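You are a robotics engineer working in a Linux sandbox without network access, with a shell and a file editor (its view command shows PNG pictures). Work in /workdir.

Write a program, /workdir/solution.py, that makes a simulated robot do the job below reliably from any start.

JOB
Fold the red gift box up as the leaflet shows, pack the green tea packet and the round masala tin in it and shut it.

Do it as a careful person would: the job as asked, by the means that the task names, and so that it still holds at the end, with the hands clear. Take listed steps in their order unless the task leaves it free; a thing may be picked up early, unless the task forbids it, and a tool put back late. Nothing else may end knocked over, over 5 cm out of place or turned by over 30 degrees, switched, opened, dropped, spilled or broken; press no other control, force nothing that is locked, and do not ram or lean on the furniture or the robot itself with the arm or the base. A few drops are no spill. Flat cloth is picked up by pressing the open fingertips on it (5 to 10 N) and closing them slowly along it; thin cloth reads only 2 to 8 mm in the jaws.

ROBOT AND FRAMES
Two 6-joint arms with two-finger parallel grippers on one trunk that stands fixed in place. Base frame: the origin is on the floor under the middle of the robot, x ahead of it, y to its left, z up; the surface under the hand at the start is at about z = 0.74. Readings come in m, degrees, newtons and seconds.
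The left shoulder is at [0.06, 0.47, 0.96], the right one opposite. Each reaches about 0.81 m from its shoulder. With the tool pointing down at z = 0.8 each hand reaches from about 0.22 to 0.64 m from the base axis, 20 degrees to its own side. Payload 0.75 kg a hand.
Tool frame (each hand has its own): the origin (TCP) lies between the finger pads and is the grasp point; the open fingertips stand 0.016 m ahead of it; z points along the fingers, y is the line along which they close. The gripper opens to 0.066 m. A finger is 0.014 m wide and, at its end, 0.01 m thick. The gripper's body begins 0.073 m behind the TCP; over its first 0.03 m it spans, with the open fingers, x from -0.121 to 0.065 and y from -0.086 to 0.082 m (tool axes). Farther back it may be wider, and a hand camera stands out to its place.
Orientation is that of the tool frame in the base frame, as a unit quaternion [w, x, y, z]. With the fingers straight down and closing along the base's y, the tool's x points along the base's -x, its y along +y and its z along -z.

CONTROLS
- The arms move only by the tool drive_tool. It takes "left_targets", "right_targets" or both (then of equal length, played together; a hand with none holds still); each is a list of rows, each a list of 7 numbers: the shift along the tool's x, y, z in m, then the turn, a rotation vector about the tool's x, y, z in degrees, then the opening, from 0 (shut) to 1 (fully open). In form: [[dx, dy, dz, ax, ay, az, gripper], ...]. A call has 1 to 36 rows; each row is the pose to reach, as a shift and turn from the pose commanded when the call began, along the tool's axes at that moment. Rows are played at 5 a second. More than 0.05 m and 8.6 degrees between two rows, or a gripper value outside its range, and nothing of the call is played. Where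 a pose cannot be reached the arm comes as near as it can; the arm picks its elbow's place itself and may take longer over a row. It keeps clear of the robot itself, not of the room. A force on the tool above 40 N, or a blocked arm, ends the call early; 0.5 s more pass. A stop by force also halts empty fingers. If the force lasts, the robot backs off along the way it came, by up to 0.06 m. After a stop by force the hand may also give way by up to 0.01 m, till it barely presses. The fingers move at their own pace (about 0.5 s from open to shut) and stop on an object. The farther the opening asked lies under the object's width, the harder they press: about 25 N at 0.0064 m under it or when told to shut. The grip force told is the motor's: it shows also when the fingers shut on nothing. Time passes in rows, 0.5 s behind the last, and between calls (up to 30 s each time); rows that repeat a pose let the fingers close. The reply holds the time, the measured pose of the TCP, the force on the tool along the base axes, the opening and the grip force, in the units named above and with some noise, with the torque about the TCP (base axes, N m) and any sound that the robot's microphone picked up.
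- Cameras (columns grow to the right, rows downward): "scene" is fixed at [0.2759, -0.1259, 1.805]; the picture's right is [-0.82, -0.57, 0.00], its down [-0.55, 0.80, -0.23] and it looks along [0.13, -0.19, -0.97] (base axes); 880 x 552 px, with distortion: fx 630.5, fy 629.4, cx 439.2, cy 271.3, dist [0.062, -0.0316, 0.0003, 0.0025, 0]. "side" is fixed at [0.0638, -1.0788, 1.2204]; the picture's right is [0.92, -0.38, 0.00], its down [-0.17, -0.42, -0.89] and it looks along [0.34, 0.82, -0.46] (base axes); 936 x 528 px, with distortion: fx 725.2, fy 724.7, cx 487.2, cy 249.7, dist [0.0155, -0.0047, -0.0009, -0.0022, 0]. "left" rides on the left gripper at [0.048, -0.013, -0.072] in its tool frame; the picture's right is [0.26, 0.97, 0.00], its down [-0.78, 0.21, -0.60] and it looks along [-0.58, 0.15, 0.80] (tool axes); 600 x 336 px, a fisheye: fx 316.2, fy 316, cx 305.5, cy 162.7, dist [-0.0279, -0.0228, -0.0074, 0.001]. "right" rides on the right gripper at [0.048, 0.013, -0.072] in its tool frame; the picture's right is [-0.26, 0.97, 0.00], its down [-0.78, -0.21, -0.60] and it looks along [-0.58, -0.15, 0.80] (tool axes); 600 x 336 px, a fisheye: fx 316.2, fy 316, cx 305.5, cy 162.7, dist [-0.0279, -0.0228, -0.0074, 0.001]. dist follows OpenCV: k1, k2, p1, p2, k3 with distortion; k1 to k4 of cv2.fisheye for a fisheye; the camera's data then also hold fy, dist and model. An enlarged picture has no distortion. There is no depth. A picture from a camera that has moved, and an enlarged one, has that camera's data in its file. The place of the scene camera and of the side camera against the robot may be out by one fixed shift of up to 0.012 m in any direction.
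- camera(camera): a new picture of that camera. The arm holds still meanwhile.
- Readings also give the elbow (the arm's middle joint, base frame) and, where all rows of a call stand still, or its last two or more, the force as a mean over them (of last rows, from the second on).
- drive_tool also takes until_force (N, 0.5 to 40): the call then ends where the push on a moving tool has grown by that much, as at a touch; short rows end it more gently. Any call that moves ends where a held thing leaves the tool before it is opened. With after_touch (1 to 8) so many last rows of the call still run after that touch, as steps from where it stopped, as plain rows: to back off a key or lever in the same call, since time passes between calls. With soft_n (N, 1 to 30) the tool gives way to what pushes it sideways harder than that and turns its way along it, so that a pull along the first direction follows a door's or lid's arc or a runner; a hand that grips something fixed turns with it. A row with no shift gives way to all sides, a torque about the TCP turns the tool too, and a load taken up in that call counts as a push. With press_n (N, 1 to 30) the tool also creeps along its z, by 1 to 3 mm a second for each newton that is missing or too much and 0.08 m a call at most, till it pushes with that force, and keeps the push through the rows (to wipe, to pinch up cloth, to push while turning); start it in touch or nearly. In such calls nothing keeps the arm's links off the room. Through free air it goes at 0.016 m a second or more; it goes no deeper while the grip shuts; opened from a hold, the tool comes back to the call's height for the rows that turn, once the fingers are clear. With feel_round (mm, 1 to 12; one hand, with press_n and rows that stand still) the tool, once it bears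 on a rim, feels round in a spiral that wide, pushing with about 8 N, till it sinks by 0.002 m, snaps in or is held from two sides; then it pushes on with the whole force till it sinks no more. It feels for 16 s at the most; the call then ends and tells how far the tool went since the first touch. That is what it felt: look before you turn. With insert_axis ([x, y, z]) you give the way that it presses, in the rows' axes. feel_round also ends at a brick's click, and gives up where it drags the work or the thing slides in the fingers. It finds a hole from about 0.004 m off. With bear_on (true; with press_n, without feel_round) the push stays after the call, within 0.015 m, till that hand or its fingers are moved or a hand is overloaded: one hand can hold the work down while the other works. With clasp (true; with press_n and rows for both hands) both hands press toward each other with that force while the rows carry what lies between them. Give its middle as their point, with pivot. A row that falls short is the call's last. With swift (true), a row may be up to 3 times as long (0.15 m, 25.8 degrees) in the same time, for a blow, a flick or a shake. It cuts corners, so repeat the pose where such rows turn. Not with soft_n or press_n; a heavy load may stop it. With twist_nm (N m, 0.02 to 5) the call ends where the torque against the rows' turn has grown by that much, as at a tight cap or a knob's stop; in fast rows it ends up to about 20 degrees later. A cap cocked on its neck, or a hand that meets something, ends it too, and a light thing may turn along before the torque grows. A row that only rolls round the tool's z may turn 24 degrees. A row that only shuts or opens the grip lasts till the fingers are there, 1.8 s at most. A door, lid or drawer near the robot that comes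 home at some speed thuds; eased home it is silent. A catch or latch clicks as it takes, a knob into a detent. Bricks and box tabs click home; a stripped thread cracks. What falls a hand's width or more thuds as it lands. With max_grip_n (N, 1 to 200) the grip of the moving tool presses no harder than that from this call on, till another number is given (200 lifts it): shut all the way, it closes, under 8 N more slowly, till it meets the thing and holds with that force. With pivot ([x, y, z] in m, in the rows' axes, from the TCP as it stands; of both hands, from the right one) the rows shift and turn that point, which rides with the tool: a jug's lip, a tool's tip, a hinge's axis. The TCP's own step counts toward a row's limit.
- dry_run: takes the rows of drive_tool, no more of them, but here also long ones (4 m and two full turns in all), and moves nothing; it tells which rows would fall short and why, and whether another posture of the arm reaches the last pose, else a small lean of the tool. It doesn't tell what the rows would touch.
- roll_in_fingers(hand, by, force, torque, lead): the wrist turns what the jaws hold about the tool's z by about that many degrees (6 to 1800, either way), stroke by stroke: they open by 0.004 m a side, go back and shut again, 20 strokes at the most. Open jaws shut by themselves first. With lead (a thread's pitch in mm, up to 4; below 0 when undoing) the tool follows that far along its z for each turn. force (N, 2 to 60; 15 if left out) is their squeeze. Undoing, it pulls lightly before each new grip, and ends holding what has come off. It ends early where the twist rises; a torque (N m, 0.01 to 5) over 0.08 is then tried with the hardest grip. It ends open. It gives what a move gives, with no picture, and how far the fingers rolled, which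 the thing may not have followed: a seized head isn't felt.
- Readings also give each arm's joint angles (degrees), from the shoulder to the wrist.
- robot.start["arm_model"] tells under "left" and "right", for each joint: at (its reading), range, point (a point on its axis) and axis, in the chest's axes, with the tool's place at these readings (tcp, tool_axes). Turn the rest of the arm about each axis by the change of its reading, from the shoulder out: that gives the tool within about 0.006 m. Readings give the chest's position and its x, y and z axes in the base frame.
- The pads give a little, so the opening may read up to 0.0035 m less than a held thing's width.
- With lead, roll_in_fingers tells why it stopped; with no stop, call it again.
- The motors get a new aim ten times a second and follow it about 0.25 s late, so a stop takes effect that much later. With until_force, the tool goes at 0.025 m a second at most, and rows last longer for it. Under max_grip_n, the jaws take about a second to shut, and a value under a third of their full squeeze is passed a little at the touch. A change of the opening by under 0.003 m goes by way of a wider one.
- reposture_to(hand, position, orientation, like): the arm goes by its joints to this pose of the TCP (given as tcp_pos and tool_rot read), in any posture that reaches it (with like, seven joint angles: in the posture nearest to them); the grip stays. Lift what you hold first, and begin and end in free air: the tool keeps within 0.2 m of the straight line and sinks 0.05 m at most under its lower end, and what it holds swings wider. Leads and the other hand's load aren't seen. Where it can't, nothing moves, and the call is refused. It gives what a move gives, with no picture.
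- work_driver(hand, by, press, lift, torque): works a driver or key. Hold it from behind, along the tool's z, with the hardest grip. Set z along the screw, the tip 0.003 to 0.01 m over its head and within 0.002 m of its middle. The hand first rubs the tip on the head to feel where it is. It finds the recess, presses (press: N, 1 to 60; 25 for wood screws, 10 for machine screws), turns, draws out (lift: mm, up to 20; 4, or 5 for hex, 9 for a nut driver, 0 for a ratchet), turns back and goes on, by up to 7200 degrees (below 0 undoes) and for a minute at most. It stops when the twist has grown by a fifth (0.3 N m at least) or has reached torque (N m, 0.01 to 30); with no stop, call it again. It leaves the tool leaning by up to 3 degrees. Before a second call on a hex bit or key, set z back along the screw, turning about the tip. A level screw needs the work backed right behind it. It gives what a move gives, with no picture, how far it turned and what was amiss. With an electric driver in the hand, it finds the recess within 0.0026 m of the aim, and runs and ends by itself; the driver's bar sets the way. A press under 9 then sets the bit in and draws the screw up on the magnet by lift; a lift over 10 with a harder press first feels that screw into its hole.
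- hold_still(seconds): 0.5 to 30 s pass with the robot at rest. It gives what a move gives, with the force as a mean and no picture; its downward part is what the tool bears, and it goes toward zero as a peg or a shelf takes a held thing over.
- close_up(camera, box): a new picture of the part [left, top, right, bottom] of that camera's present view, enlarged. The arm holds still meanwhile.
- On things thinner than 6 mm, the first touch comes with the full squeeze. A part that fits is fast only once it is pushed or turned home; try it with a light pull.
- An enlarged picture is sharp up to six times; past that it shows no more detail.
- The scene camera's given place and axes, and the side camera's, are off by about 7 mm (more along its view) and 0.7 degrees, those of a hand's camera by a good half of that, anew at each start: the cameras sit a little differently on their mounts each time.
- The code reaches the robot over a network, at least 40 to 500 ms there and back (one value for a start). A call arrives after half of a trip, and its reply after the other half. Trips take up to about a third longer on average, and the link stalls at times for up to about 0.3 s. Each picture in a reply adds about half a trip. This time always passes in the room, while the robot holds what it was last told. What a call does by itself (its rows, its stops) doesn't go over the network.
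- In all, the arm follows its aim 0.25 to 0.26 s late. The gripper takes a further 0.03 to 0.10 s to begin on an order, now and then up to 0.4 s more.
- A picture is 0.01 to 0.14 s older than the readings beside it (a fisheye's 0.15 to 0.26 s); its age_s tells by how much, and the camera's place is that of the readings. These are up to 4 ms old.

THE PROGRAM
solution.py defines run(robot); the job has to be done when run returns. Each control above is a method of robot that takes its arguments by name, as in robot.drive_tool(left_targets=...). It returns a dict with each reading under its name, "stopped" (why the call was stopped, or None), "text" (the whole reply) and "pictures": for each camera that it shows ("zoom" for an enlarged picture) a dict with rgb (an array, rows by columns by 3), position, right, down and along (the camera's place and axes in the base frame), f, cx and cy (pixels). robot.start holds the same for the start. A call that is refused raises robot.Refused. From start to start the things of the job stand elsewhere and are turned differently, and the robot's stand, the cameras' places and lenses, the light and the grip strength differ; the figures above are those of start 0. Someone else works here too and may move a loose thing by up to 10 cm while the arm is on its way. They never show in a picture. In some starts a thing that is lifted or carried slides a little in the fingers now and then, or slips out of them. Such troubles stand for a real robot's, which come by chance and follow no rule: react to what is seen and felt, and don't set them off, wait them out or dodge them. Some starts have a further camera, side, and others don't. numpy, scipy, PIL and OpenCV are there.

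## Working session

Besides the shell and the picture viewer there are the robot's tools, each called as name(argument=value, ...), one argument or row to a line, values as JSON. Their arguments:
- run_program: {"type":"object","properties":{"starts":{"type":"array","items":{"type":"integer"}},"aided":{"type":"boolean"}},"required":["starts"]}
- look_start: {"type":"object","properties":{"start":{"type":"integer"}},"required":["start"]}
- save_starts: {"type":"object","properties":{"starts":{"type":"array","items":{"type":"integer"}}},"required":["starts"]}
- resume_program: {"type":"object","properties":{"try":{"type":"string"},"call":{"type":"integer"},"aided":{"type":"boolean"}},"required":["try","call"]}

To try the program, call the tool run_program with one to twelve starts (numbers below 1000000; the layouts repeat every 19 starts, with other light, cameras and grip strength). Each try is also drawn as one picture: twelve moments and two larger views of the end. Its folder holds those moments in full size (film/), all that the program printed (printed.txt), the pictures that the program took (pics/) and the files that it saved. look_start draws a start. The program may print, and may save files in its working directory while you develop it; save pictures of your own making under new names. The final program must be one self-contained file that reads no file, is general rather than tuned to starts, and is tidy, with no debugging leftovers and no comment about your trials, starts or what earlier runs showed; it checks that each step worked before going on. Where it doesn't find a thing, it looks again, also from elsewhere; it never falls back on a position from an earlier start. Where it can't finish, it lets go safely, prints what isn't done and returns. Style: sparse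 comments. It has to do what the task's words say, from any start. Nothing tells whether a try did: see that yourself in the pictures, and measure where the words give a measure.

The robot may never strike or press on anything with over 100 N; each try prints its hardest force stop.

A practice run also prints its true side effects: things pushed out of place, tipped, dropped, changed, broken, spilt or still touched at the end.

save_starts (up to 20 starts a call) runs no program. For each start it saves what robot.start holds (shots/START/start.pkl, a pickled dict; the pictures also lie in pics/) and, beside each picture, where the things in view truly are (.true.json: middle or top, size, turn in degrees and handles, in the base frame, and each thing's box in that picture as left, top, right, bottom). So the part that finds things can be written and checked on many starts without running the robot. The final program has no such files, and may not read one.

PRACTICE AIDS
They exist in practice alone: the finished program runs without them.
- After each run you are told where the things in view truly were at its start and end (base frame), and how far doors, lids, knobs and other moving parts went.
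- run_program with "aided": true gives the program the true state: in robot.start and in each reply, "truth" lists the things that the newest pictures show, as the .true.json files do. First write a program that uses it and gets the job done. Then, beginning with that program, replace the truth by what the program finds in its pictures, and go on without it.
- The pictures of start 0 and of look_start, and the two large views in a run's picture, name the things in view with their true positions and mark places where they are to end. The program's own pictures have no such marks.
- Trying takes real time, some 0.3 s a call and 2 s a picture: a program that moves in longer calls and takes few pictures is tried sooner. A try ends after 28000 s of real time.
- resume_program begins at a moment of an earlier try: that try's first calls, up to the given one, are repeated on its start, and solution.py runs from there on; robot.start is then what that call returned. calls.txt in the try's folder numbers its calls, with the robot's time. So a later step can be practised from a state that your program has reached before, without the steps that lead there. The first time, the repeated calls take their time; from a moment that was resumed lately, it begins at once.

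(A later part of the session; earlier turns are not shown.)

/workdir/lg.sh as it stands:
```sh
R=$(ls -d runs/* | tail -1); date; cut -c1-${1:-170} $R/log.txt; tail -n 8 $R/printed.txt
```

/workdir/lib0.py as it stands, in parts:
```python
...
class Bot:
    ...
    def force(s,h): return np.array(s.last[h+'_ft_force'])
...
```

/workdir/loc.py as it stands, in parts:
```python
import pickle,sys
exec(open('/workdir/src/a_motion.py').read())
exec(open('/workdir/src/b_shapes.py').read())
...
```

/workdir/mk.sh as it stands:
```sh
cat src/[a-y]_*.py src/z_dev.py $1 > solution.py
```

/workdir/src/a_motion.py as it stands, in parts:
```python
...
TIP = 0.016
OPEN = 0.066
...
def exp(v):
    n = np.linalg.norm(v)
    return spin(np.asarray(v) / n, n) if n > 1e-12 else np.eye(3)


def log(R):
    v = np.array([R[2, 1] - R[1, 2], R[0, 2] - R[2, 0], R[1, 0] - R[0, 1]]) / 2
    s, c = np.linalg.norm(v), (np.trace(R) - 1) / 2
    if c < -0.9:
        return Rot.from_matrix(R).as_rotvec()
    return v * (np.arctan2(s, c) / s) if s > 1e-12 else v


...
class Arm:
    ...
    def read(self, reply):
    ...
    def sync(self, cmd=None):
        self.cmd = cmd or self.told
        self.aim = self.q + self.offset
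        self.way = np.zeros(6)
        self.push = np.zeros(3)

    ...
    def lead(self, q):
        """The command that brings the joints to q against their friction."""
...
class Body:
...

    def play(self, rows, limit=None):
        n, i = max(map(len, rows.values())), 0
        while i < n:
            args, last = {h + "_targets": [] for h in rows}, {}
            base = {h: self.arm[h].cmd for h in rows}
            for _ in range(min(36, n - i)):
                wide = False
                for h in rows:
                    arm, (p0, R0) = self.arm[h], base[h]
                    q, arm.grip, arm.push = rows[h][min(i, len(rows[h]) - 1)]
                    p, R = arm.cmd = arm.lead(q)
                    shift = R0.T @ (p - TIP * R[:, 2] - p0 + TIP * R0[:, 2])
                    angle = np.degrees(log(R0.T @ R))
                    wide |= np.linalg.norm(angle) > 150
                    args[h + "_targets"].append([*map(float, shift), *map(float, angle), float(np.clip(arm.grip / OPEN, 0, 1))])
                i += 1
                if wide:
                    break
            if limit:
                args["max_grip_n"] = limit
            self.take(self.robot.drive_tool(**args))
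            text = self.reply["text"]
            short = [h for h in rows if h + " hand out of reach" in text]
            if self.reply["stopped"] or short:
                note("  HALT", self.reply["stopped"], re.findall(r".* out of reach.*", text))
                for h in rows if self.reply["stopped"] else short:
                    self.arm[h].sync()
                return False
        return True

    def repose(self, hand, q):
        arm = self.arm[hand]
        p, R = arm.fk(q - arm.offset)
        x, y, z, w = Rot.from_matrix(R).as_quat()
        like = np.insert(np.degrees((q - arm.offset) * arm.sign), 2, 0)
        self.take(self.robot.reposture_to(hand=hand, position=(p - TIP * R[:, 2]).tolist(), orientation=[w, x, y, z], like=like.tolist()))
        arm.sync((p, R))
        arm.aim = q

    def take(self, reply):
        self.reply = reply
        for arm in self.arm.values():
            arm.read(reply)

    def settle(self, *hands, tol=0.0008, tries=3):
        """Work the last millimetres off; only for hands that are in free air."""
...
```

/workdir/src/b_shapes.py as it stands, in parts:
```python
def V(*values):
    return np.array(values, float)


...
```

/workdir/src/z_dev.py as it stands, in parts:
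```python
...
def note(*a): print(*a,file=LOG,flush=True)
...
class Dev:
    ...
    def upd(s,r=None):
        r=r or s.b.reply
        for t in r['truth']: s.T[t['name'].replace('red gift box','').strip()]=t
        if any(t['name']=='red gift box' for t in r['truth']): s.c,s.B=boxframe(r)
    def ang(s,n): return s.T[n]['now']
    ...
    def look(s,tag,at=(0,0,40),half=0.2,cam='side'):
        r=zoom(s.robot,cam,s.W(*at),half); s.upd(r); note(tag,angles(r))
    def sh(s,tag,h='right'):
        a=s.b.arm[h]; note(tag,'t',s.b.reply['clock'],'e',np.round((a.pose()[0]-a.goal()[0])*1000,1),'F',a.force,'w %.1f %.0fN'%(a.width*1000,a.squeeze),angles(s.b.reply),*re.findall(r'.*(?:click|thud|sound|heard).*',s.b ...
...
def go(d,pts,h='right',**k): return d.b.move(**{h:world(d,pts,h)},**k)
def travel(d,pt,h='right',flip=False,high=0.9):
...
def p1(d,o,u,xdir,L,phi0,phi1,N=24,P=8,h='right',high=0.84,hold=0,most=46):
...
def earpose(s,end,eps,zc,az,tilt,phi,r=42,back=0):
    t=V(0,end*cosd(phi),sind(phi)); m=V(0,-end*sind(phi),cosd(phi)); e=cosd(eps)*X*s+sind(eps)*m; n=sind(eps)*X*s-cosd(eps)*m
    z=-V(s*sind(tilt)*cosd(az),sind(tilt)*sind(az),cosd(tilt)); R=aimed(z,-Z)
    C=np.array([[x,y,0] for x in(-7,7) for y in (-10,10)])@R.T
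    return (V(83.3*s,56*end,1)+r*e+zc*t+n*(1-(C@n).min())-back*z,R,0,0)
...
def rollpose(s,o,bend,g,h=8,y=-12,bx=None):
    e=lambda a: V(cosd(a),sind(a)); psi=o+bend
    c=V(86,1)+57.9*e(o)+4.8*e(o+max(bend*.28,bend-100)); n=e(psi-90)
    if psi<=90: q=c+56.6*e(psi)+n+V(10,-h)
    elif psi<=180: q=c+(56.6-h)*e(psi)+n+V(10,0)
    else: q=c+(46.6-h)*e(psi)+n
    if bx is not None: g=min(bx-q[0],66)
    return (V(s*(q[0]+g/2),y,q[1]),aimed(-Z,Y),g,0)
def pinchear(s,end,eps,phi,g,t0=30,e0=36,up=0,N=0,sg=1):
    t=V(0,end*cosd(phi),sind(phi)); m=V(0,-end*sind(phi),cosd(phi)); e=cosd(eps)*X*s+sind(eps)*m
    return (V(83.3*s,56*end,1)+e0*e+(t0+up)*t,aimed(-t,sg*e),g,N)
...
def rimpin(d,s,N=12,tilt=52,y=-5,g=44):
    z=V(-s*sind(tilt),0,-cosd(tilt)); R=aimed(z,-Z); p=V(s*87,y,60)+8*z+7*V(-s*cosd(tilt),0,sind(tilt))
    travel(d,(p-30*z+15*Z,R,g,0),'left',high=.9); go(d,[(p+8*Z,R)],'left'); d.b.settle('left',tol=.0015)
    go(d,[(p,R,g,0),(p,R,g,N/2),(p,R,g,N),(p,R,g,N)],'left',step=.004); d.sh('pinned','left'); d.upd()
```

```bash
cd /workdir && sh lg.sh 200 | sed 's/ rbe=[0-9]*//; s/ rfe=[0-9]*//; s/ row=[0-9]*//'
```

```text
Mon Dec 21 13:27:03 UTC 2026
0 bw=84 fw=84 lbe=-4 lfe=-5 riw=94 rwt=85 box [0.359, -0.144, 0.747] yaw -103.0 tilt 0
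shut t 385.5 e [-2.  -0.4  1.9] F [-0.3  0.  -0.1] w 6.0 16N fw=84 lbe=-4 lfe=-5 riw=95 rwt=86 box [0.359, -0.144, 0.747] yaw -104.0 tilt 0
turned t 397.7 e [-1.1 -0.6 -0.1] F [-6.5 -7.9  1.3] w 6.0 17N bw=84 fw=84 lfe=-5 riw=95 rwt=86 box [0.385, -0.151, 0.748] yaw 82.0 tilt 0
1 bw=84 fw=84 riw=95 rwt=84 box [0.386, -0.15, 0.747] yaw 82.0 tilt 0
pinned t 417.5 e [-0.1 -2.5  0.5] F [-4.4  2.5 11.9] w 43.8 0N fw=84 lbe=-4 riw=95 rwt=85 box [0.386, -0.15, 0.747] yaw 82.0 tilt 0
behind t 418.8 e [-1.5 -0.1  1. ] F [-3.7 -1.4  4.2] w 0.1 24N fw=84 lbe=-4 riw=95 rwt=85 box [0.386, -0.15, 0.747] yaw 82.0 tilt 0
146 t 423.1 e [ 0.7 -0.4 -0.5] F [-0.9 -2.3  3.5] w 0.1 24N bw=84 lbe=151 lfe=-5 riw=95 rwt=85 box [0.392, -0.148, 0.748] yaw 85.0 tilt 1
held t 428.8 e [ 0.8 -0.  -1. ] F [-0.5 -1.7  2.6] w 0.1 24N bw=84 lbe=150 lfe=-5 riw=95 rwt=85 box [0.392, -0.147, 0.748] yaw 85.0 tilt 1
 bw=84 lbe=150 lfe=-5 riw=95 rwt=85 box [0.392, -0.147, 0.748] yaw 85.0 tilt 1
free t 433.5 e [ 0.3 -0.3  0.2] F [-0.8  1.3 -3.1] w 0.1 24N fw=84 lbe=88 lfe=-6 riw=95 rwt=85 box [0.392, -0.147, 0.748] yaw 85.0 tilt 1
over t 440.0 e [ 1.7 -1.  -0.3] F [0.8 0.9 2.7] w 29.9 0N bw=84 fw=84 lfe=-6 riw=95 rwt=85 box [0.392, -0.147, 0.747] yaw 85.0 tilt 0
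around t 441.3 e [ 0.7  0.5 -0. ] F [1.1 0.1 2. ] w 29.9 0N fw=84 lbe=88 lfe=-6 riw=95 rwt=85 box [0.392, -0.147, 0.747] yaw 85.0 tilt 0
shut t 443.0 e [-0.4  1.3 -1. ] F [ 2.1 -0.6  1.9] w 0.6 33N fw=86 lbe=88 lfe=-4 riw=94 rwt=85 box [0.392, -0.147, 0.747] yaw 85.0 tilt 0
50 t 445.7 e [-0.3  1.4 -0.6] F [ 5.1  3.6 -3.5] w 0.6 33N fw=85 lbe=88 lfe=50 riw=94 rwt=85 box [0.392, -0.146, 0.747] yaw 86.0 tilt 0
100 t 448.3 e [-1.5  1.  -0.8] F [-4.3 -2.2  0. ] w 0.6 34N bw=84 fw=84 lbe=88 lfe=100 riw=94 rwt=85 box [0.392, -0.147, 0.747] yaw 85.0 tilt 0
148 t 450.8 e [-2.7  1.  -1.3] F [-5.4 -4.6  1.2] w 0.6 33N bw=84 fw=84 lbe=88 lfe=147 riw=94 rwt=85 box [0.391, -0.147, 0.747] yaw 85.0 tilt 0
held t 456.4 e [-2.2  1.5 -1.4] F [-4.8 -3.6  0.3] w 0.6 33N bw=84 fw=84 lbe=88 lfe=148 riw=94 rwt=85 box [0.391, -0.146, 0.747] yaw 85.0 tilt 0
88 t 459.8 e [-0.5  2.  -0.5] F [ 5.9  4.4 -4.2] w 0.6 32N fw=87 lbe=88 lfe=89 riw=94 rwt=85 box [0.392, -0.146, 0.747] yaw 86.0 tilt 0
free t 462.9 e [-0.1 -1.6 -0.3] F [-0.1  0.6 -3.9] w 23.4 0N fw=87 lbe=88 lfe=86 riw=94 rwt=85 box [0.392, -0.146, 0.747] yaw 86.0 tilt 0
ears fw=87 lbe=88 lfe=86 riw=94 rwt=85 box [0.392, -0.146, 0.747] yaw 86.0 tilt 0
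settled [ 0.19  0.19  0.    0.   -0.28  0.  ] t 469.4 e [-0.2  0.9 -0. ] F [ 0.  -1.2 -3.9] w 66.1 0N fw=87 lbe=88 lfe=86 riw=94 rwt=85 box [0.392, -0.146, 0.747] yaw 86.0 tilt 0
closed ['1.27', '1.11', '0.96', '0.96', '0.14'] t 476.4 e [0.4 2.8 0.5] F [ 3.6  2.7 16.9] w 64.5 6N fw=87 lbe=88 lfe=86 riw=94 rwt=85 box [0.392, -0.146, 0.747] yaw 86.0 tilt 0
lean 24 w 58 t 479.5 e [ 0.6  7.2 -3.2] F [-2.9 -2.  18.3] w 46.9 0N fw=87 lbe=88 lfe=86 riw=94 rwt=85 box [0.392, -0.145, 0.747] yaw 86.0 tilt 0
held t 484.2 e [ 0.6  7.3 -3.2] F [-3.4 -2.7 18.6] w 46.3 0N fw=87 lbe=88 lfe=86 riw=94 rwt=85 box [0.392, -0.145, 0.747] yaw 86.0 tilt 0
away t 487.0 e [ 0.3  1.3 -1.1] F [-0.5 -0.7 -3.8] w 65.6 0N lbe=88 lfe=86 riw=94 rwt=85 box [0.393, -0.145, 0.747] yaw 86.0 tilt 0
settled [-0.02 -0.02  0.09  0.13 -0.28 -0.11] t 493.6 e [0.8 0.3 0.3] F [ 3.8  2.3 -3.6] w 65.6 0N fw=87 lbe=88 lfe=86 riw=94 rwt=85 box [0.393, -0.145, 0.747] yaw 86.0 tilt 0
closed ['1.16', '1.02', '0.94', '0.94', '-0.12'] t 500.7 e [0.1 2.  0.9] F [ 2.9  4.1 16.7] w 63.7 5N fw=87 lbe=88 lfe=86 riw=94 rwt=85 box [0.393, -0.145, 0.747] yaw 86.0 tilt 0
lean 23 w 58 t 503.2 e [ 0.3 -0.3 -0.7] F [-8.1 -7.9 22.5] w 59.6 9N fw=87 lbe=88 lfe=86 liw=15 lwt=12 riw=94 rwt=85 box [0.393, -0.145, 0.747] yaw 86.0 tilt 0
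held t 507.9 e [ 0.7 -0.  -0.7] F [-5.1 -6.7 21.9] w 59.2 9N fw=87 lbe=88 lfe=86 liw=15 lwt=12 riw=94 rwt=85 box [0.393, -0.144, 0.747] yaw 86.0 tilt 0
away t 510.7 e [-0.2  0.6 -1.3] F [-0.7 -0.5 -3.7] w 66.0 0N lbe=88 lfe=86 riw=94 rwt=85 box [0.393, -0.144, 0.747] yaw 86.0 tilt 0
settled [ 0.08  0.02 -0.05 -0.36 -0.17  0.38] t 517.3 e [ 2.  -0.6  0.4] F [ 4.9  1.6 -3.9] w 66.0 0N fw=87 lbe=88 lfe=86 riw=94 rwt=85 box [0.393, -0.144, 0.747] yaw 86.0 tilt 0
closed ['1.01', '0.90', '0.24'] t 522.7 e [ 1.2 -1.8  1.3] F [ 2.4  0.8 15.3] w 58.9 5N fw=87 lbe=88 lfe=86 riw=94 rwt=85 box [0.393, -0.144, 0.747] yaw 86.0 tilt 0
lean 24 w 58 t 525.3 e [ 1.2 -1.  -3. ] F [-5.2 -7.2 18. ] w 46.3 0N fw=87 lbe=88 lfe=86 riw=94 rwt=85 box [0.393, -0.144, 0.747] yaw 86.0 tilt 0
held t 530.0 e [ 1.7 -0.6 -2.9] F [-3.2 -5.3 18.1] w 46.3 0N fw=87 lbe=88 lfe=86 riw=94 rwt=85 box [0.393, -0.144, 0.747] yaw 86.0 tilt 0
away t 532.8 e [2.7 0.8 1.3] F [-0.7  0.  -3.8] w 66.1 0N lbe=88 lfe=86 riw=94 rwt=86 box [0.394, -0.14, 0.747] yaw 87.0 tilt 0
at edge bw=84 fw=87 riw=94 rwt=86 box [0.394, -0.14, 0.747] yaw 87.0 tilt 0
48 39 t 549.3 e [1.1 0.1 1. ] F [-3.9 -2.2 -0.7] w 49.7 0N bw=84 fw=87 riw=94 rwt=86 box [0.394, -0.134, 0.75] yaw 87.0 tilt 2
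62 42 t 551.6 e [-0.6 -0.3 -1.1] F [-5.2 -4.2  0.9] w 49.7 0N bw=84 fw=87 lfe=86 riw=94 rwt=86 box [0.394, -0.134, 0.75] yaw 88.0 tilt 2
73 48 t 553.7 e [ 0.1 -0.  -0.3] F [-5.1 -3.7 -0.6] w 49.7 0N bw=84 fw=87 lbe=88 lfe=86 riw=94 rwt=86 box [0.394, -0.133, 0.75] yaw 88.0 tilt 2
79 60 t 555.6 e [0.9 1.  0.6] F [-5.4 -5.   0.6] w 49.7 0N bw=84 fw=87 lbe=88 lfe=86 riw=94 rwt=86 box [0.394, -0.133, 0.75] yaw 88.0 tilt 2
82 75 t 557.3 e [ 0.   0.2 -0.1] F [-5.5 -5.2  0.6] w 49.7 0N bw=84 fw=87 lbe=88 lfe=86 riw=94 rwt=86 box [0.394, -0.133, 0.75] yaw 88.0 tilt 2
84 88 t 558.8 e [-0.6  0.9  0.4] F [-4.7 -4.2  0.8] w 49.7 0N bw=84 fw=87 lbe=88 lfe=86 riw=94 rwt=86 box [0.394, -0.133, 0.749] yaw 88.0 tilt 2
86 98 t 560.1 e [0.5 0.3 1.1] F [-4.8 -4.2  1.3] w 49.7 0N fw=87 lbe=88 lfe=86 riw=94 rwt=86 box [0.394, -0.133, 0.749] yaw 88.0 tilt 2
86 110 t 561.4 e [0.7 1.1 1.2] F [0.2 1.4 2.4] w 49.7 0N fw=87 lbe=88 lfe=86 riw=94 rwt=86 box [0.394, -0.133, 0.749] yaw 88.0 tilt 2
87 122 t 562.7 e [0.2 2.1 0.6] F [1.2 0.6 2.4] w 49.7 0N bw=84 fw=87 lbe=88 lfe=86 riw=94 rwt=86 box [0.394, -0.133, 0.749] yaw 88.0 tilt 2
88 135 t 564.0 e [-1.6 -0.1 -1.7] F [-0.7 -1.9  1.2] w 40.0 0N bw=84 fw=87 lbe=88 lfe=86 riw=94 rwt=86 box [0.394, -0.133, 0.749] yaw 88.0 tilt 2
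89 150 t 565.1 e [0.6 1.1 0.6] F [0.5 1.2 2.3] w 27.9 0N bw=84 fw=87 lbe=88 lfe=86 riw=94 rwt=86 box [0.394, -0.133, 0.749] yaw 88.0 tilt 1
90 165 t 566.2 e [0.2 2.  1. ] F [1.2 1.5 1.4] w 17.8 0N fw=87 lbe=88 lfe=86 riw=94 rwt=86 box [0.394, -0.133, 0.749] yaw 88.0 tilt 1
shut t 568.9 e [-1.8  2.1  1.6] F [ 3.2  4.8 -0.6] w 2.7 11N fw=87 lbe=88 lfe=83 riw=94 rwt=86 box [0.393, -0.133, 0.749] yaw 87.0 tilt 1
down 5 t 570.5 e [-3.8  5.3 -0.6] F [0.3 3.8 4.2] w 0.9 33N bw=84 fw=87 lbe=88 lfe=87 riw=94 rwt=86 box [0.392, -0.133, 0.747] yaw 86.0 tilt 0
down 10 t 571.6 e [-3.7  5.3 -0.7] F [0.1 3.1 9.7] w 0.9 33N bw=84 fw=87 lbe=88 lfe=87 riw=94 rwt=86 box [0.392, -0.133, 0.747] yaw 86.0 tilt 0
down 15 t 572.7 e [-3.8  5.4 -0.8] F [ 1.3  4.6 15. ] w 0.9 33N bw=84 fw=88 lbe=88 lfe=88 riw=94 rwt=86 box [0.392, -0.133, 0.747] yaw 86.0 tilt 0
down 20 t 573.8 e [-3.8  5.1 -0.9] F [-2.3  2.1 17.9] w 0.9 33N bw=84 fw=88 lbe=88 lfe=87 riw=94 rwt=86 box [0.392, -0.133, 0.747] yaw 86.0 tilt 0
down 25 t 574.9 e [-4.5  5.1 -2.4] F [-2.7  2.7 19.7] w 0.9 33N bw=84 fw=89 lbe=88 lfe=87 riw=94 rwt=86 box [0.392, -0.133, 0.747] yaw 86.0 tilt 0
down 30 t 576.1 e [-5.8  4.8 -4.3] F [-1.2  3.4 24.1] w 0.9 34N fw=91 lbe=88 lfe=87 riw=94 rwt=86 box [0.392, -0.133, 0.747] yaw 86.0 tilt 0
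end bw=84 fw=91 lbe=88 lfe=82 riw=94 rwt=86 box [0.392, -0.133, 0.747] yaw 86.0 tilt 0
```

```bash
cd /workdir; awk '$2>395 && $2<420' runs/043_start16/calls.txt | tr '\n' ';'
cat > e34.py <<'E'
def run(robot):
    d=Dev(robot,('right','left')); b=d.b; a=d.r; s=-1
    d.look('0',(0,0,40),.3)
    n='left inner wall'
    for k in range(3):
        p1(d,V(s*148.7,0,2),s*X,Y,56.6,d.ang(n)+d.ang('left wall top'),44 if d.ang(n)<4 else 70,N=24 if d.ang(n)<4 else 14,high=.9 if k==0 else .7,hold=2,most=42)
        d.look('p1',(-60,0,40),.3)
        if d.ang(n)+d.ang('left wall top')>14: break
    P=lambda eps,zc,r=42,back=0: earpose(s,1,eps,zc,-15,54,84,r=r,back=back)
    travel(d,P(-18,20,back=45),flip=True,high=1.0)
    rimpin(d,1,N=18,g=60)
    b.settle('right',tol=.002); go(d,[P(-18,16)],step=.02); d.sh('behind')
    go(d,[P(e,z,r) for e,z,r in ((0,17,40),(20,17,40),(38,18,40),(55,18,40),(72,19,40),(90,19,40),(115,18,41),(137,16,43),(144,15,44))],step=.008); d.sh(146)
    b.take(robot.hold_still(seconds=5)); d.sh('held'); d.look('',(0,0,40),.3)
    go(d,[P(e,z) for e,z in ((120,14),(100,12),(85,11),(60,11))],step=.008)
    go(d,[P(60,11,back=70)],step=.015); d.sh('free'); d.upd()
    F=lambda eps,g,phi=85,**k: pinchear(s,-1,eps,phi,g,e0=38,**k)
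    travel(d,F(-4,30,86,up=40)); b.settle('right',tol=.002); go(d,[F(-4,30,86)],step=.015)
    go(d,[F(-4,g,86) for g in (15,0,0,0)]); d.sh('shut')
    go(d,[F(x,0) for x in list(range(10,150,15))+[152]]); d.sh(152)
    b.take(robot.hold_still(seconds=5))
    go(d,[F(130,0),F(110,0),F(95,0,86),F(88,0,88),F(88,0,88)])
    go(d,[F(88,g,88) for g in (8,16,24,24)]+[F(88,24,88,up=40)]); d.sh('free'); d.look('ears',(0,0,40),.3)
    e0=d.ang(n)+d.ang('left wall top')
    P=lambda o,bend,g=50,**k: rollpose(s,o,bend,g,h=7,**k)
    p,R,g,_=P(0,e0); p[2]=max(3,p[2])
    travel(d,(p+V(s*10,0,40),R,g,0),high=.8); go(d,[(p+V(s*10,0,8),R,g,0)]); b.settle('right'); go(d,[(p+V(s*8,0,0),R,g,0),(p,R,g,0)],step=.003); d.look('at edge',(0,0,40),.3)
    go(d,[(p+V(-3*s,0,0),R,g,0),(p+V(-5*s,0,4),R,g,0),P(10,30),P(20,33),P(32,36),P(48,39)],step=.004); d.sh('48 39')
    if d.b.reply and abs(a.force[2])>20: return
    for o,be,bx in ((62,42,None),(73,48,None),(79,60,None),(82,75,None),(84,88,None),(86,98,None),(86,110,None),(87,122,None),(88,135,95),(89,150,90),(90,165,88)):
        ok=go(d,[P(o,be,bx=bx)],step=.004)
        if be in (60,98,135,165): d.sh('%d %d'%(o,be))
        if a.force[2]>25: break
    Q=lambda z,g,N=0: (V(s*(83.6-max(g-7,0)/2),-12,z),R,g,N)
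    go(d,[Q(30,12),Q(32,7)]+[Q(32,0)]*5,limit=12); d.sh('shut')
    for N in (5,10,15,20,25,30):
        go(d,[Q(30,0,N)]*2,step=.002); d.sh('down %d'%N)
        if 'click' in b.reply['text']: break
    go(d,[Q(31,0,0)]+[(V(s*83.6,-12,31),R,g,0) for g in (12,24,24)]+[(V(s*83.6,-12,80),R,24,0)],limit=200); d.look('end',(0,0,40),.3)
E
sh mk.sh e34.py
```

```text
224 396.0 s drive_tool;225 397.7 s drive_tool;226 400.1 s drive_tool;227 400.2 s camera;228 400.6 s close_up;229 402.4 s drive_tool;230 407.2 s reposture_to;231 409.1 s drive_tool;232 411.1 s drive_tool;233 412.2 s drive_tool;234 413.1 s drive_tool;235 414.0 s drive_tool;236 414.9 s drive_tool;237 415.8 s drive_tool;238 417.5 s drive_tool;239 418.8 s drive_tool;
```

resume_program(
  try="043_start16",
  call=228,
  aided=true,
)

```text
start 16: the program crashed; ended at 403 s after 4 calls; force stops 0; side effects: none; picture: runs/044_start16/film.png
truly, at the start (base frame, m): red gift box middle [0.384, -0.132, 0.747], turned -90.0 degrees; green tea packet middle [0.448, 0.246, 0.754], turned 20.0 degrees; red gift box inside top [0.388, -0.132, 0.748], turned -90.0 degrees; round masala tin middle [0.346, 0.259, 0.754], turned 31.0 degrees; red gift box front wall middle [0.299, -0.132, 0.747], turned to 0.0 degrees (shut 90.0, open 0.0); red gift box right front ear middle [0.301, -0.24, 0.747], turned to -0.0 degrees (shut 90.0, open 0.0); red gift box left front ear middle [0.301, -0.024, 0.747], turned to -0.0 degrees (shut 90.0, open 0.0); red gift box left inner wall middle [0.384, 0.045, 0.747], turned to -0.0 degrees (shut 90.0, open 0.0); red gift box right outer wall middle [0.384, -0.247, 0.747], turned to 0.0 degrees (shut 90.0, open 0.0); red gift box left outer wall middle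 [0.384, -0.017, 0.747], turned to 0.0 degrees (shut 90.0, open 0.0); grey work board middle [0.457, -0.132, 0.743], turned -90.0 degrees; red gift box back wall middle [0.469, -0.132, 0.747], turned to -0.0 degrees (shut 90.0, open 0.0); red gift box left wall top middle [0.384, 0.014, 0.747], turned to -0.0 degrees (shut 90.0, open 0.0); red gift box right wall top middle [0.384, -0.278, 0.747], turned to -0.0 degrees (shut 90.0, open 0.0); red gift box right back ear middle [0.467, -0.24, 0.747], turned to 0.0 degrees (shut 90.0, open 0.0); red gift box left back ear middle [0.467, -0.024, 0.747], turned to 0.0 degrees (shut 90.0, open 0.0)
truly, at the end (base frame, m): red gift box middle [0.386, -0.15, 0.747], turned 82.0 degrees; green tea packet middle [0.448, 0.246, 0.754], turned 19.0 degrees; red gift box inside top [0.382, -0.15, 0.748], turned 82.0 degrees; round masala tin middle [0.346, 0.259, 0.754], turned 31.0 degrees; red gift box right wall top middle [0.398, -0.067, 0.805], turned to 84.5 degrees (shut 90.0, open 0.0); red gift box right inner wall middle [0.398, -0.07, 0.777], turned to 94.8 degrees (shut 90.0, open 0.0); red gift box right outer wall middle [0.399, -0.065, 0.776], turned to 89.5 degrees (shut 90.0, open 0.0); red gift box right front ear middle [0.432, -0.073, 0.777], turned to 89.4 degrees (shut 90.0, open 0.0); red gift box right back ear middle [0.364, -0.063, 0.777], turned to 89.4 degrees (shut 90.0, open 0.0); red gift box right lid wing middle [0.333, -0.043, 0.861], turned to 0.6 degrees (shut 90.0, open 0.0); red gift box front wall middle [0.445, -0.159, 0.775], turned to 83.8 degrees (shut 90.0, open 0.0); red gift box lid middle [0.319, -0.141, 0.859], turned to 0.5 degrees (shut 90.0, open 0.0); grey work board middle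 [0.458, -0.132, 0.743], turned -90.0 degrees; red gift box back wall middle [0.328, -0.142, 0.776], turned to 83.8 degrees (shut 90.0, open 0.0); red gift box tuck flap middle [0.311, -0.14, 0.94], turned to -0.0 degrees (shut 90.0, open 0.0); red gift box left lid wing middle [0.305, -0.239, 0.861], turned to 0.7 degrees (shut 90.0, open 0.0)
truly, parts that move: red gift box front wall turns from 90 (shut) to 0 (open) degrees: 0 at the start, 0 to 83.8 on the way, 83.8 at the end; red gift box right front ear turns from 90 (shut) to 0 (open) degrees: -0 at the start, -0 to 89.5 on the way, 89.4 at the end; red gift box left front ear turns from 90 (shut) to 0 (open) degrees: -0 at the start, -5.1 to -0 on the way, -5 at the end; red gift box left inner wall turns from 90 (shut) to 0 (open) degrees: -0 at the start, -0 to 0.1 on the way, 0.1 at the end; red gift box right outer wall turns from 90 (shut) to 0 (open) degrees: 0 at the start, 0 to 89.6 on the way, 89.5 at the end; red gift box left outer wall turns from 90 (shut) to 0 (open) degrees: 0 at the start, 0 to 0.2 on the way, 0.2 at the end; red gift box back wall turns from 90 (shut) to 0 (open) degrees: -0 at the start, -0 to 83.8 on the way, 83.8 at the end; red gift box left wall top turns from 90 (shut) to 0 (open) degrees: -0 at the start, -0 to 1.2 on the way, 1.2 at the end
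Traceback (most recent call last):
  File "solution.py", line 491, in run
    p1(d,V(s*148.7,0,2),s*X,Y,56.6,d.ang(n)+d.ang('left wall top'),44 if d.ang(n)<4 else 70,N=24 if d.ang(n)<4 else 14,high=.9 if k==0 else .7,hold=2,most=42)
                                   ~~~~~^^^
  File "solution.py", line 368, in ang
    def ang(s,n): return s.T[n]['now']
                         ~~~^^^
KeyError: 'left inner wall'
```

```bash
cd /workdir && sh lg.sh 200 | sed 's/ rbe=[0-9]*//; s/ rfe=[0-9]*//; s/ row=[0-9]*//; s/ riw=[0-9]*//; s/ rwt=[0-9]*//'
```

```text
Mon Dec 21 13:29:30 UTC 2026
0 bw=84 fw=84 box [0.386, -0.15, 0.747] yaw 82.0 tilt 0
  File "solution.py", line 491, in run
    p1(d,V(s*148.7,0,2),s*X,Y,56.6,d.ang(n)+d.ang('left wall top'),44 if d.ang(n)<4 else 70,N=24 if d.ang(n)<4 else 14,high=.9 if k==0 else .7,hold=2,most=42)
                                   ~~~~~^^^
  File "solution.py", line 368, in ang
    def ang(s,n): return s.T[n]['now']
                         ~~~^^^
KeyError: 'left inner wall'
```

```bash
cd /workdir && sed -i "s/def ang(s,n): return s.T\[n\]\['now'\]/def ang(s,n): return s.T[n]['now'] if n in s.T else 0/" src/z_dev.py && sed -i "s/d.look('p1',(-60,0,40),.3)/d.look('p1',(-150,0,10),.2)/" e34.py && sh mk.sh e34.py
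```

```text
(no output)
```

resume_program(
  try="043_start16",
  call=228,
  aided=true,
)

```text
start 16: the program crashed; ended at 403 s after 5 calls; force stops 0; side effects: none; picture: runs/045_start16/film.png
truly, at the start (base frame, m): red gift box middle [0.384, -0.132, 0.747], turned -90.0 degrees; green tea packet middle [0.448, 0.246, 0.754], turned 20.0 degrees; red gift box inside top [0.388, -0.132, 0.748], turned -90.0 degrees; round masala tin middle [0.346, 0.259, 0.754], turned 31.0 degrees; red gift box front wall middle [0.299, -0.132, 0.747], turned to 0.0 degrees (shut 90.0, open 0.0); red gift box right front ear middle [0.301, -0.24, 0.747], turned to -0.0 degrees (shut 90.0, open 0.0); red gift box left front ear middle [0.301, -0.024, 0.747], turned to -0.0 degrees (shut 90.0, open 0.0); red gift box left inner wall middle [0.384, 0.045, 0.747], turned to -0.0 degrees (shut 90.0, open 0.0); red gift box right outer wall middle [0.384, -0.247, 0.747], turned to 0.0 degrees (shut 90.0, open 0.0); red gift box left outer wall middle [0.384, -0.017, 0.747], turned to 0.0 degrees (shut 90.0, open 0.0); grey work board middle [0.457, -0.132, 0.743], turned -90.0 degrees; red gift box back wall middle [0.469, -0.132, 0.747], turned to -0.0 degrees (shut 90.0, open 0.0); red gift box left wall top middle [0.384, 0.014, 0.747], turned to -0.0 degrees (shut 90.0, open 0.0); red gift box right wall top middle [0.384, -0.278, 0.747], turned to -0.0 degrees (shut 90.0, open 0.0); red gift box right back ear middle [0.467, -0.24, 0.747], turned to 0.0 degrees (shut 90.0, open 0.0); red gift box left back ear middle [0.467, -0.024, 0.747], turned to 0.0 degrees (shut 90.0, open 0.0)
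truly, at the end (base frame, m): red gift box middle [0.386, -0.15, 0.747], turned 82.0 degrees; green tea packet middle [0.448, 0.246, 0.754], turned 19.0 degrees; red gift box inside top [0.382, -0.15, 0.748], turned 82.0 degrees; round masala tin middle [0.346, 0.259, 0.754], turned 31.0 degrees; red gift box right wall top middle [0.398, -0.067, 0.805], turned to 84.5 degrees (shut 90.0, open 0.0); red gift box right inner wall middle [0.398, -0.07, 0.777], turned to 94.8 degrees (shut 90.0, open 0.0); red gift box right outer wall middle [0.399, -0.065, 0.776], turned to 89.5 degrees (shut 90.0, open 0.0); red gift box right front ear middle [0.432, -0.073, 0.777], turned to 89.4 degrees (shut 90.0, open 0.0); red gift box right back ear middle [0.364, -0.063, 0.777], turned to 89.4 degrees (shut 90.0, open 0.0); red gift box right lid wing middle [0.333, -0.043, 0.861], turned to 0.6 degrees (shut 90.0, open 0.0); red gift box front wall middle [0.445, -0.159, 0.775], turned to 83.8 degrees (shut 90.0, open 0.0); red gift box lid middle [0.319, -0.141, 0.859], turned to 0.5 degrees (shut 90.0, open 0.0); grey work board middle [0.458, -0.132, 0.743], turned -90.0 degrees; red gift box back wall middle [0.328, -0.142, 0.776], turned to 83.8 degrees (shut 90.0, open 0.0); red gift box tuck flap middle [0.311, -0.14, 0.94], turned to -0.0 degrees (shut 90.0, open 0.0); red gift box left lid wing middle [0.305, -0.239, 0.861], turned to 0.7 degrees (shut 90.0, open 0.0)
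truly, parts that move: red gift box front wall turns from 90 (shut) to 0 (open) degrees: 0 at the start, 0 to 83.8 on the way, 83.8 at the end; red gift box right front ear turns from 90 (shut) to 0 (open) degrees: -0 at the start, -0 to 89.4 on the way, 89.4 at the end; red gift box left front ear turns from 90 (shut) to 0 (open) degrees: -0 at the start, -0 to -0 on the way, -0 at the end; red gift box left inner wall turns from 90 (shut) to 0 (open) degrees: -0 at the start, -0 to -0 on the way, -0 at the end; red gift box right outer wall turns from 90 (shut) to 0 (open) degrees: 0 at the start, 0 to 89.5 on the way, 89.5 at the end; red gift box left outer wall turns from 90 (shut) to 0 (open) degrees: 0 at the start, 0 to 0 on the way, 0 at the end; red gift box back wall turns from 90 (shut) to 0 (open) degrees: -0 at the start, -0 to 83.8 on the way, 83.8 at the end; red gift box left wall top turns from 90 (shut) to 0 (open) degrees: -0 at the start, -0 to -0 on the way, -0 at the end
Traceback (most recent call last):
  File "solution.py", line 491, in run
    p1(d,V(s*148.7,0,2),s*X,Y,56.6,d.ang(n)+d.ang('left wall top'),44 if d.ang(n)<4 else 70,N=24 if d.ang(n)<4 else 14,high=.9 if k==0 else .7,hold=2,most=42)
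    ~~^^^^^^^^^^^^^^^^^^^^^^^^^^^^^^^^^^^^^^^^^^^^^^^^^^^^^^^^^^^^^^^^^^^^^^^^^^^^^^^^^^^^^^^^^^^^^^^^^^^^^^^^^^^^^^^^^^^^^^^^^^^^^^^^^^^^^^^^^^^^^^^^^^^^^^^^
  File "solution.py", line 420, in p1
    travel(d,at(lam,66,0,up=45),h,high=high); go(d,[at(lam,66,0,up=8)],h,step=.02); b.settle(h); d.sh('settled %s'%np.degrees(a.bias).round(2),h)
    ~~~~~~^^^^^^^^^^^^^^^^^^^^^^^^^^^^^^^^^^
  File "solution.py", line 410, in travel
    d.b.play({h:rows},200)
    ~~~~~~~~^^^^^^^^^^^^^^
  File "solution.py", line 206, in play
    self.take(self.robot.drive_tool(**args))
              ~~~~~~~~~~~~~~~~~~~~~^^^^^^^^
Refused: row 1 steps farther than a row can; nothing moved
```

```bash
cd /workdir && sh lg.sh 200 | sed 's/ rbe=[0-9]*//; s/ rfe=[0-9]*//; s/ row=[0-9]*//; s/ riw=[0-9]*//; s/ rwt=[0-9]*//'
```

```text
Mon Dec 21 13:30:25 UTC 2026
0 bw=84 fw=84 box [0.386, -0.15, 0.747] yaw 82.0 tilt 0
    self.take(self.robot.drive_tool(**args))
              ~~~~~~~~~~~~~~~~~~~~~^^^^^^^^
    return self._answer()
           ~~~~~~~~~~~~^^
Refused: row 1 steps farther than a row can; nothing moved
```

```bash
cd /workdir && python3 - <<'E'
s=open('src/a_motion.py').read()
a=s.index("    def play(self, rows, limit=None):"); b=s.index("    def repose(")
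new='''    def commands(self, rows):
        """The poses to command for joint rows of one hand or both, in steps that the robot takes."""
        last = {h: (*self.arm[h].cmd, self.arm[h].grip) for h in rows}
        for i in range(max(map(len, rows.values()))):
            new, n = {}, 1
            for h in rows:
                arm = self.arm[h]
                q, arm.grip, arm.push = rows[h][min(i, len(rows[h]) - 1)]
                p, R = arm.lead(q)
                turn = log(last[h][1].T @ R)
                new[h] = p, turn
                n = max(n, np.linalg.norm(p - last[h][0]) / 0.045, np.degrees(np.linalg.norm(turn)) / 8.2)
            n = int(np.ceil(n))
            for t in np.arange(1, n + 1) / n:
                row = {h: (last[h][0] + (p - last[h][0]) * t, last[h][1] @ exp(turn * t), self.arm[h].grip) for h, (p, turn) in new.items()}
                yield row
            last = row

    def play(self, rows, limit=None):
        todo = list(self.commands(rows))
        while todo:
            args, base = {h + "_targets": [] for h in rows}, {h: self.arm[h].cmd for h in rows}
            for _ in range(min(36, len(todo))):
                wide = False
                for h, (p, R, grip) in todo.pop(0).items():
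                    p0, R0 = base[h]
                    self.arm[h].cmd = p, R
                    shift = R0.T @ (p - TIP * R[:, 2] - p0 + TIP * R0[:, 2])
                    angle = np.degrees(log(R0.T @ R))
                    wide |= np.linalg.norm(angle) > 100
                    args[h + "_targets"].append([*map(float, shift), *map(float, angle), float(np.clip(grip / OPEN, 0, 1))])
                if wide:
                    break
            if limit:
                args["max_grip_n"] = limit
            self.take(self.robot.drive_tool(**args))
            text = self.reply["text"]
            short = [h for h in rows if h + " hand out of reach" in text]
            if self.reply["stopped"] or short:
                note("  HALT", self.reply["stopped"], re.findall(r".* out of reach.*", text))
                for h in rows if self.reply["stopped"] else short:
                    self.arm[h].sync()
                return False
        return True

'''
open('src/a_motion.py','w').write(s[:a]+new+s[b:])
E
sh mk.sh e34.py
```

```text
(no output)
```

resume_program(
  try="043_start16",
  call=228,
  aided=true,
)

```text
start 16: the program ran to its end; ended at 537 s after 80 calls; force stops 0; side effects: tea mailer right dust is still touched; tea mailer right roll is still touched; tea mailer right inner is still touched; picture: runs/046_start16/film.png
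truly, at the start (base frame, m): red gift box middle [0.384, -0.132, 0.747], turned -90.0 degrees; green tea packet middle [0.448, 0.246, 0.754], turned 20.0 degrees; red gift box inside top [0.388, -0.132, 0.748], turned -90.0 degrees; round masala tin middle [0.346, 0.259, 0.754], turned 31.0 degrees; red gift box front wall middle [0.299, -0.132, 0.747], turned to 0.0 degrees (shut 90.0, open 0.0); red gift box right front ear middle [0.301, -0.24, 0.747], turned to -0.0 degrees (shut 90.0, open 0.0); red gift box left front ear middle [0.301, -0.024, 0.747], turned to -0.0 degrees (shut 90.0, open 0.0); red gift box left inner wall middle [0.384, 0.045, 0.747], turned to -0.0 degrees (shut 90.0, open 0.0); red gift box right outer wall middle [0.384, -0.247, 0.747], turned to 0.0 degrees (shut 90.0, open 0.0); red gift box left outer wall middle [0.384, -0.017, 0.747], turned to 0.0 degrees (shut 90.0, open 0.0); grey work board middle [0.457, -0.132, 0.743], turned -90.0 degrees; red gift box back wall middle [0.469, -0.132, 0.747], turned to -0.0 degrees (shut 90.0, open 0.0); red gift box left wall top middle [0.384, 0.014, 0.747], turned to -0.0 degrees (shut 90.0, open 0.0); red gift box right wall top middle [0.384, -0.278, 0.747], turned to -0.0 degrees (shut 90.0, open 0.0); red gift box right back ear middle [0.467, -0.24, 0.747], turned to 0.0 degrees (shut 90.0, open 0.0); red gift box left back ear middle [0.467, -0.024, 0.747], turned to 0.0 degrees (shut 90.0, open 0.0)
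truly, at the end (base frame, m): red gift box middle [0.392, -0.143, 0.747], turned 84.0 degrees; green tea packet middle [0.448, 0.246, 0.754], turned 19.0 degrees; red gift box inside top [0.388, -0.143, 0.748], turned 84.0 degrees; round masala tin middle [0.346, 0.259, 0.754], turned 31.0 degrees; red gift box right wall top middle [0.401, -0.06, 0.805], turned to 96.7 degrees (shut 90.0, open 0.0); red gift box left inner wall middle [0.382, -0.239, 0.808], turned to 75.2 degrees (shut 90.0, open 0.0); red gift box right outer wall middle [0.402, -0.058, 0.776], turned to 89.6 degrees (shut 90.0, open 0.0); red gift box right inner wall middle [0.401, -0.062, 0.776], turned to 83.3 degrees (shut 90.0, open 0.0); red gift box right front ear middle [0.434, -0.064, 0.775], turned to 89.5 degrees (shut 90.0, open 0.0); red gift box right back ear middle [0.368, -0.056, 0.776], turned to 89.5 degrees (shut 90.0, open 0.0); red gift box left wall top middle [0.379, -0.265, 0.795], turned to 29.8 degrees (shut 90.0, open 0.0); red gift box left front ear middle [0.415, -0.23, 0.775], turned to 89.1 degrees (shut 90.0, open 0.0); red gift box left outer wall middle [0.381, -0.247, 0.77], turned to 51.5 degrees (shut 90.0, open 0.0); red gift box left back ear middle [0.35, -0.225, 0.776], turned to 84.0 degrees (shut 90.0, open 0.0); red gift box left lid wing middle [0.317, -0.235, 0.861], turned to 0.7 degrees (shut 90.0, open 0.0); red gift box right lid wing middle [0.338, -0.037, 0.861], turned to -1.2 degrees (shut 90.0, open 0.0)
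truly, parts that move: red gift box front wall turns from 90 (shut) to 0 (open) degrees: 0 at the start, 0 to 87.9 on the way, 87.9 at the end; red gift box right front ear turns from 90 (shut) to 0 (open) degrees: -0 at the start, -0 to 89.5 on the way, 89.5 at the end; red gift box left front ear turns from 90 (shut) to 0 (open) degrees: -0 at the start, -5.1 to 152.3 on the way, 89.1 at the end; red gift box left inner wall turns from 90 (shut) to 0 (open) degrees: -0 at the start, -0 to 137.2 on the way, 75.2 at the end; red gift box right outer wall turns from 90 (shut) to 0 (open) degrees: 0 at the start, 0 to 89.6 on the way, 89.6 at the end; red gift box left outer wall turns from 90 (shut) to 0 (open) degrees: 0 at the start, -0.2 to 90.4 on the way, 51.5 at the end; red gift box back wall turns from 90 (shut) to 0 (open) degrees: -0 at the start, -0 to 84.9 on the way, 84.9 at the end; red gift box left wall top turns from 90 (shut) to 0 (open) degrees: -0 at the start, -0.8 to 56.6 on the way, 29.8 at the end
```

```bash
cd /workdir && sh lg.sh 200 | sed 's/ rbe=[0-9]*//; s/ rfe=[0-9]*//; s/ row=[0-9]*//; s/ riw=[0-9]*//; s/ rwt=[0-9]*//'
```

```text
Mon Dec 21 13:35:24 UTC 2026
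0 bw=84 fw=84 box [0.386, -0.15, 0.747] yaw 82.0 tilt 0
settled [ 0.19  0.08  0.    0.27  0.   -0.34] t 411.1 e [-1.5  1.9  0.5] F [-1.7 -0.5 -3.3] w 65.6 0N bw=84 fw=84 lbe=-4 lfe=-5 box [0.386, -0.15, 0.747] yaw 82.0 tilt 0
closed ['1.18', '0.93', '0.96', '0.76', '0.83', '-0.14'] t 419.0 e [0.2 3.5 0.5] F [ 4.6  4.3 13.7] w 64.5 7N bw=84 fw=84 lbe=-4 lfe=-5 box [0.386, -0.151, 0.747] yaw 82.0 tilt 0
lean 35 w 56 t 422.0 e [0.6 1.6 0.2] F [-4.5 -6.7 26.1] w 60.1 8N bw=84 fw=84 lbe=-4 lfe=-5 liw=43 lwt=2 box [0.388, -0.15, 0.747] yaw 81.0 tilt 0
held t 424.7 e [0.9 2.1 0.2] F [-4.1 -5.2 27.2] w 60.2 8N bw=84 fw=84 lbe=-4 lfe=-5 liw=44 box [0.388, -0.15, 0.747] yaw 81.0 tilt 0
away t 427.5 e [-2.   0.4  0.2] F [ 0.9 -0.8 -4.8] w 65.9 0N bw=84 fw=84 lbe=-4 lfe=-5 liw=20 box [0.388, -0.15, 0.747] yaw 81.0 tilt 0
p1 bw=84 fw=84 lbe=-4 lfe=-5 liw=20 box [0.388, -0.15, 0.747] yaw 81.0 tilt 0
pinned t 444.4 e [ 0.5 -0.4  1.3] F [-0.1 -1.5 19.5] w 60.2 0N fw=84 lbe=-4 liw=20 box [0.388, -0.149, 0.747] yaw 81.0 tilt 0
behind t 445.7 e [-1.7 -0.2  1.1] F [-2.5 -1.9  4.5] w 0.0 26N fw=84 lbe=-4 liw=20 box [0.388, -0.149, 0.747] yaw 81.0 tilt 0
146 t 450.1 e [ 0.1 -1.3 -1.2] F [-3.6 -3.2  3.6] w 0.0 26N bw=84 lbe=140 lfe=-5 box [0.391, -0.145, 0.747] yaw 83.0 tilt 0
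held t 455.7 e [ 0.7 -0.8 -1. ] F [-2.2 -1.1  3. ] w 0.0 26N bw=84 lbe=140 lfe=-5 box [0.391, -0.145, 0.747] yaw 83.0 tilt 0
 bw=84 lbe=140 lfe=-5 box [0.391, -0.145, 0.747] yaw 83.0 tilt 0
free t 460.2 e [ 1.   0.3 -0.3] F [-0.9  0.3 -4.6] w 0.0 26N fw=84 lbe=82 lfe=-5 liw=17 box [0.391, -0.145, 0.747] yaw 83.0 tilt 0
shut t 471.6 e [-0.2  0.5 -0. ] F [0.1 1.2 7.6] w 1.0 33N fw=85 lbe=82 lfe=-5 liw=17 box [0.391, -0.145, 0.747] yaw 83.0 tilt 0
152 t 479.6 e [-0.   1.   0.1] F [-4.9 -4.1  2.2] w 0.9 33N bw=84 fw=85 lbe=82 lfe=152 box [0.392, -0.145, 0.747] yaw 83.0 tilt 0
free t 491.6 e [ 0.7  1.4 -0.4] F [-1.1  0.3 -2.9] w 23.6 0N fw=88 lbe=82 lfe=89 box [0.392, -0.144, 0.747] yaw 84.0 tilt 0
ears fw=88 lbe=82 lfe=89 box [0.392, -0.144, 0.747] yaw 84.0 tilt 0
at edge bw=85 fw=88 liw=17 box [0.393, -0.144, 0.747] yaw 84.0 tilt 0
48 39 t 508.0 e [ 0.7 -1.5 -0.8] F [-4.4 -3.9  0.8] w 49.7 0N bw=85 fw=88 liw=44 low=37 lwt=12 box [0.394, -0.144, 0.747] yaw 84.0 tilt 0
79 60 t 514.3 e [ 1.2  0.  -0.7] F [-6.3 -4.8  1.7] w 49.7 0N lbe=87 lfe=89 liw=60 low=71 lwt=12 box [0.394, -0.143, 0.747] yaw 85.0 tilt 0
86 98 t 518.8 e [1.1 0.6 0.8] F [-5.  -5.   1.7] w 49.7 0N lbe=88 lfe=89 liw=91 low=81 lwt=12 box [0.394, -0.143, 0.747] yaw 85.0 tilt 0
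88 135 t 522.7 e [1.9 2.3 1.8] F [1.4 0.2 2.7] w 39.7 0N fw=88 lbe=89 lfe=89 liw=123 low=86 lwt=9 box [0.394, -0.143, 0.747] yaw 85.0 tilt 0
90 165 t 525.4 e [3.6 1.1 2.1] F [2.  2.  3.7] w 18.2 1N fw=88 lbe=90 lfe=90 liw=137 low=90 lwt=25 box [0.394, -0.143, 0.747] yaw 85.0 tilt 0
shut t 528.0 e [-1.2  0.8 -3.5] F [ 7.6  8.3 -8.7] w 5.5 13N fw=88 lbe=90 lfe=90 liw=126 low=90 lwt=53 box [0.392, -0.143, 0.747] yaw 84.0 tilt 0
down 5 t 529.1 e [-1.1  0.6 -2. ] F [0.7 1.6 3.2] w 5.5 13N fw=88 lbe=90 lfe=90 liw=126 low=90 lwt=54 box [0.392, -0.143, 0.747] yaw 84.0 tilt 0
down 10 t 530.2 e [-0.9  0.4 -2.1] F [-0.2  2.1  9.9] w 5.6 13N fw=88 lbe=90 lfe=90 liw=125 low=90 lwt=54 box [0.392, -0.143, 0.747] yaw 84.0 tilt 0
down 15 t 531.3 e [-0.8  0.5 -2.3] F [ 1.   2.3 15.5] w 5.6 14N fw=88 lbe=90 lfe=90 liw=125 low=90 lwt=55 box [0.392, -0.143, 0.747] yaw 84.0 tilt 0
down 20 t 532.4 e [-0.7  0.4 -2.5] F [ 2.5  3.  20.6] w 5.6 13N fw=88 lbe=90 lfe=90 liw=124 low=90 lwt=55 box [0.392, -0.143, 0.747] yaw 84.0 tilt 0
down 25 t 533.5 e [-0.7  0.5 -2.8] F [-0.2  1.5 20.5] w 5.6 14N fw=88 lbe=90 lfe=90 liw=124 low=90 lwt=56 box [0.392, -0.143, 0.747] yaw 84.0 tilt 0
down 30 t 535.1 e [-1.2  0.1 -6.7] F [ 4.3  4.4 20.1] w 5.7 14N fw=88 lbe=90 lfe=90 liw=123 low=90 lwt=57 box [0.392, -0.143, 0.747] yaw 84.0 tilt 0
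end lbe=84 lfe=89 liw=75 low=52 lwt=30 box [0.392, -0.143, 0.747] yaw 84.0 tilt 0
```

```bash
cd /workdir; awk '$2>488 && $2<500' runs/046_start16/calls.txt | tr '\n' ';'
cat > e35.py <<'E'
def run(robot):
    d=Dev(robot,('right',)); b=d.b; a=d.r; s=-1
    d.look('0',(0,0,40),.3)
    e0=17
    P=lambda o,bend,g=50,**k: rollpose(s,o,bend,g,h=14,**k)
    p,R,g,_=P(0,e0); p[2]=3
    travel(d,(p+V(s*10,0,40),R,g,0),high=.8); go(d,[(p+V(s*10,0,8),R,g,0)]); b.settle('right'); go(d,[(p+V(s*8,0,0),R,g,0),(p,R,g,0)],step=.003); d.look('at edge',(0,0,40),.3)
    go(d,[(p+V(-3*s,0,0),R,g,0),P(5,30),P(10,36),P(20,42),P(32,47),P(48,52)],step=.006); d.sh('48 52')
    go(d,[P(62,55),P(75,60),P(86,68)],step=.008); d.sh('86 68')
    b.take(robot.hold_still(seconds=2))
    F=lambda x,z,bx=None,N=0: (V(s*(x+(50 if bx is None else bx-x)/2),-12,z),R,50 if bx is None else bx-x,N)
    go(d,[P(70,55),P(50,45),F(165,85),F(165,54)],step=.015); d.sh('rest'); d.look('',(0,0,40),.3)
    for w in ((135,54),(120,62),(105,67),(94,69),(90,68),(86,65),(84,61),(84,60,None,7),(84,60,None,14),(84,60,None,14),(82,60),(75,59),(62,55),(52,45,98),(52,35,89),(60,28,88),(72,27,87)):
        go(d,[F(*w)],step=.006); d.sh(str(w))
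    Q=lambda z,g,N=0: (V(s*(83.6-max(g-7,0)/2),-12,z),R,g,N)
    go(d,[Q(30,12),Q(32,7)]+[Q(32,0)]*5,limit=12); d.sh('shut')
    for N in (5,10,15,20,25,30):
        if 'click' in b.reply['text']: break
        go(d,[Q(30,0,N)]*2,step=.002); d.sh('down %d'%N)
    go(d,[Q(31,0,0)]+[(V(s*83.6,-12,31),R,g,0) for g in (12,24,24)]+[(V(s*83.6,-12,80),R,24,0)],limit=200); d.look('end',(0,0,40),.3)
E
sh mk.sh e35.py
```

```text
277 488.8 s drive_tool;278 491.6 s drive_tool;279 491.7 s close_up;280 493.8 s drive_tool;281 494.7 s drive_tool;282 495.6 s drive_tool;283 496.5 s drive_tool;284 497.3 s drive_tool;285 498.4 s drive_tool;
```

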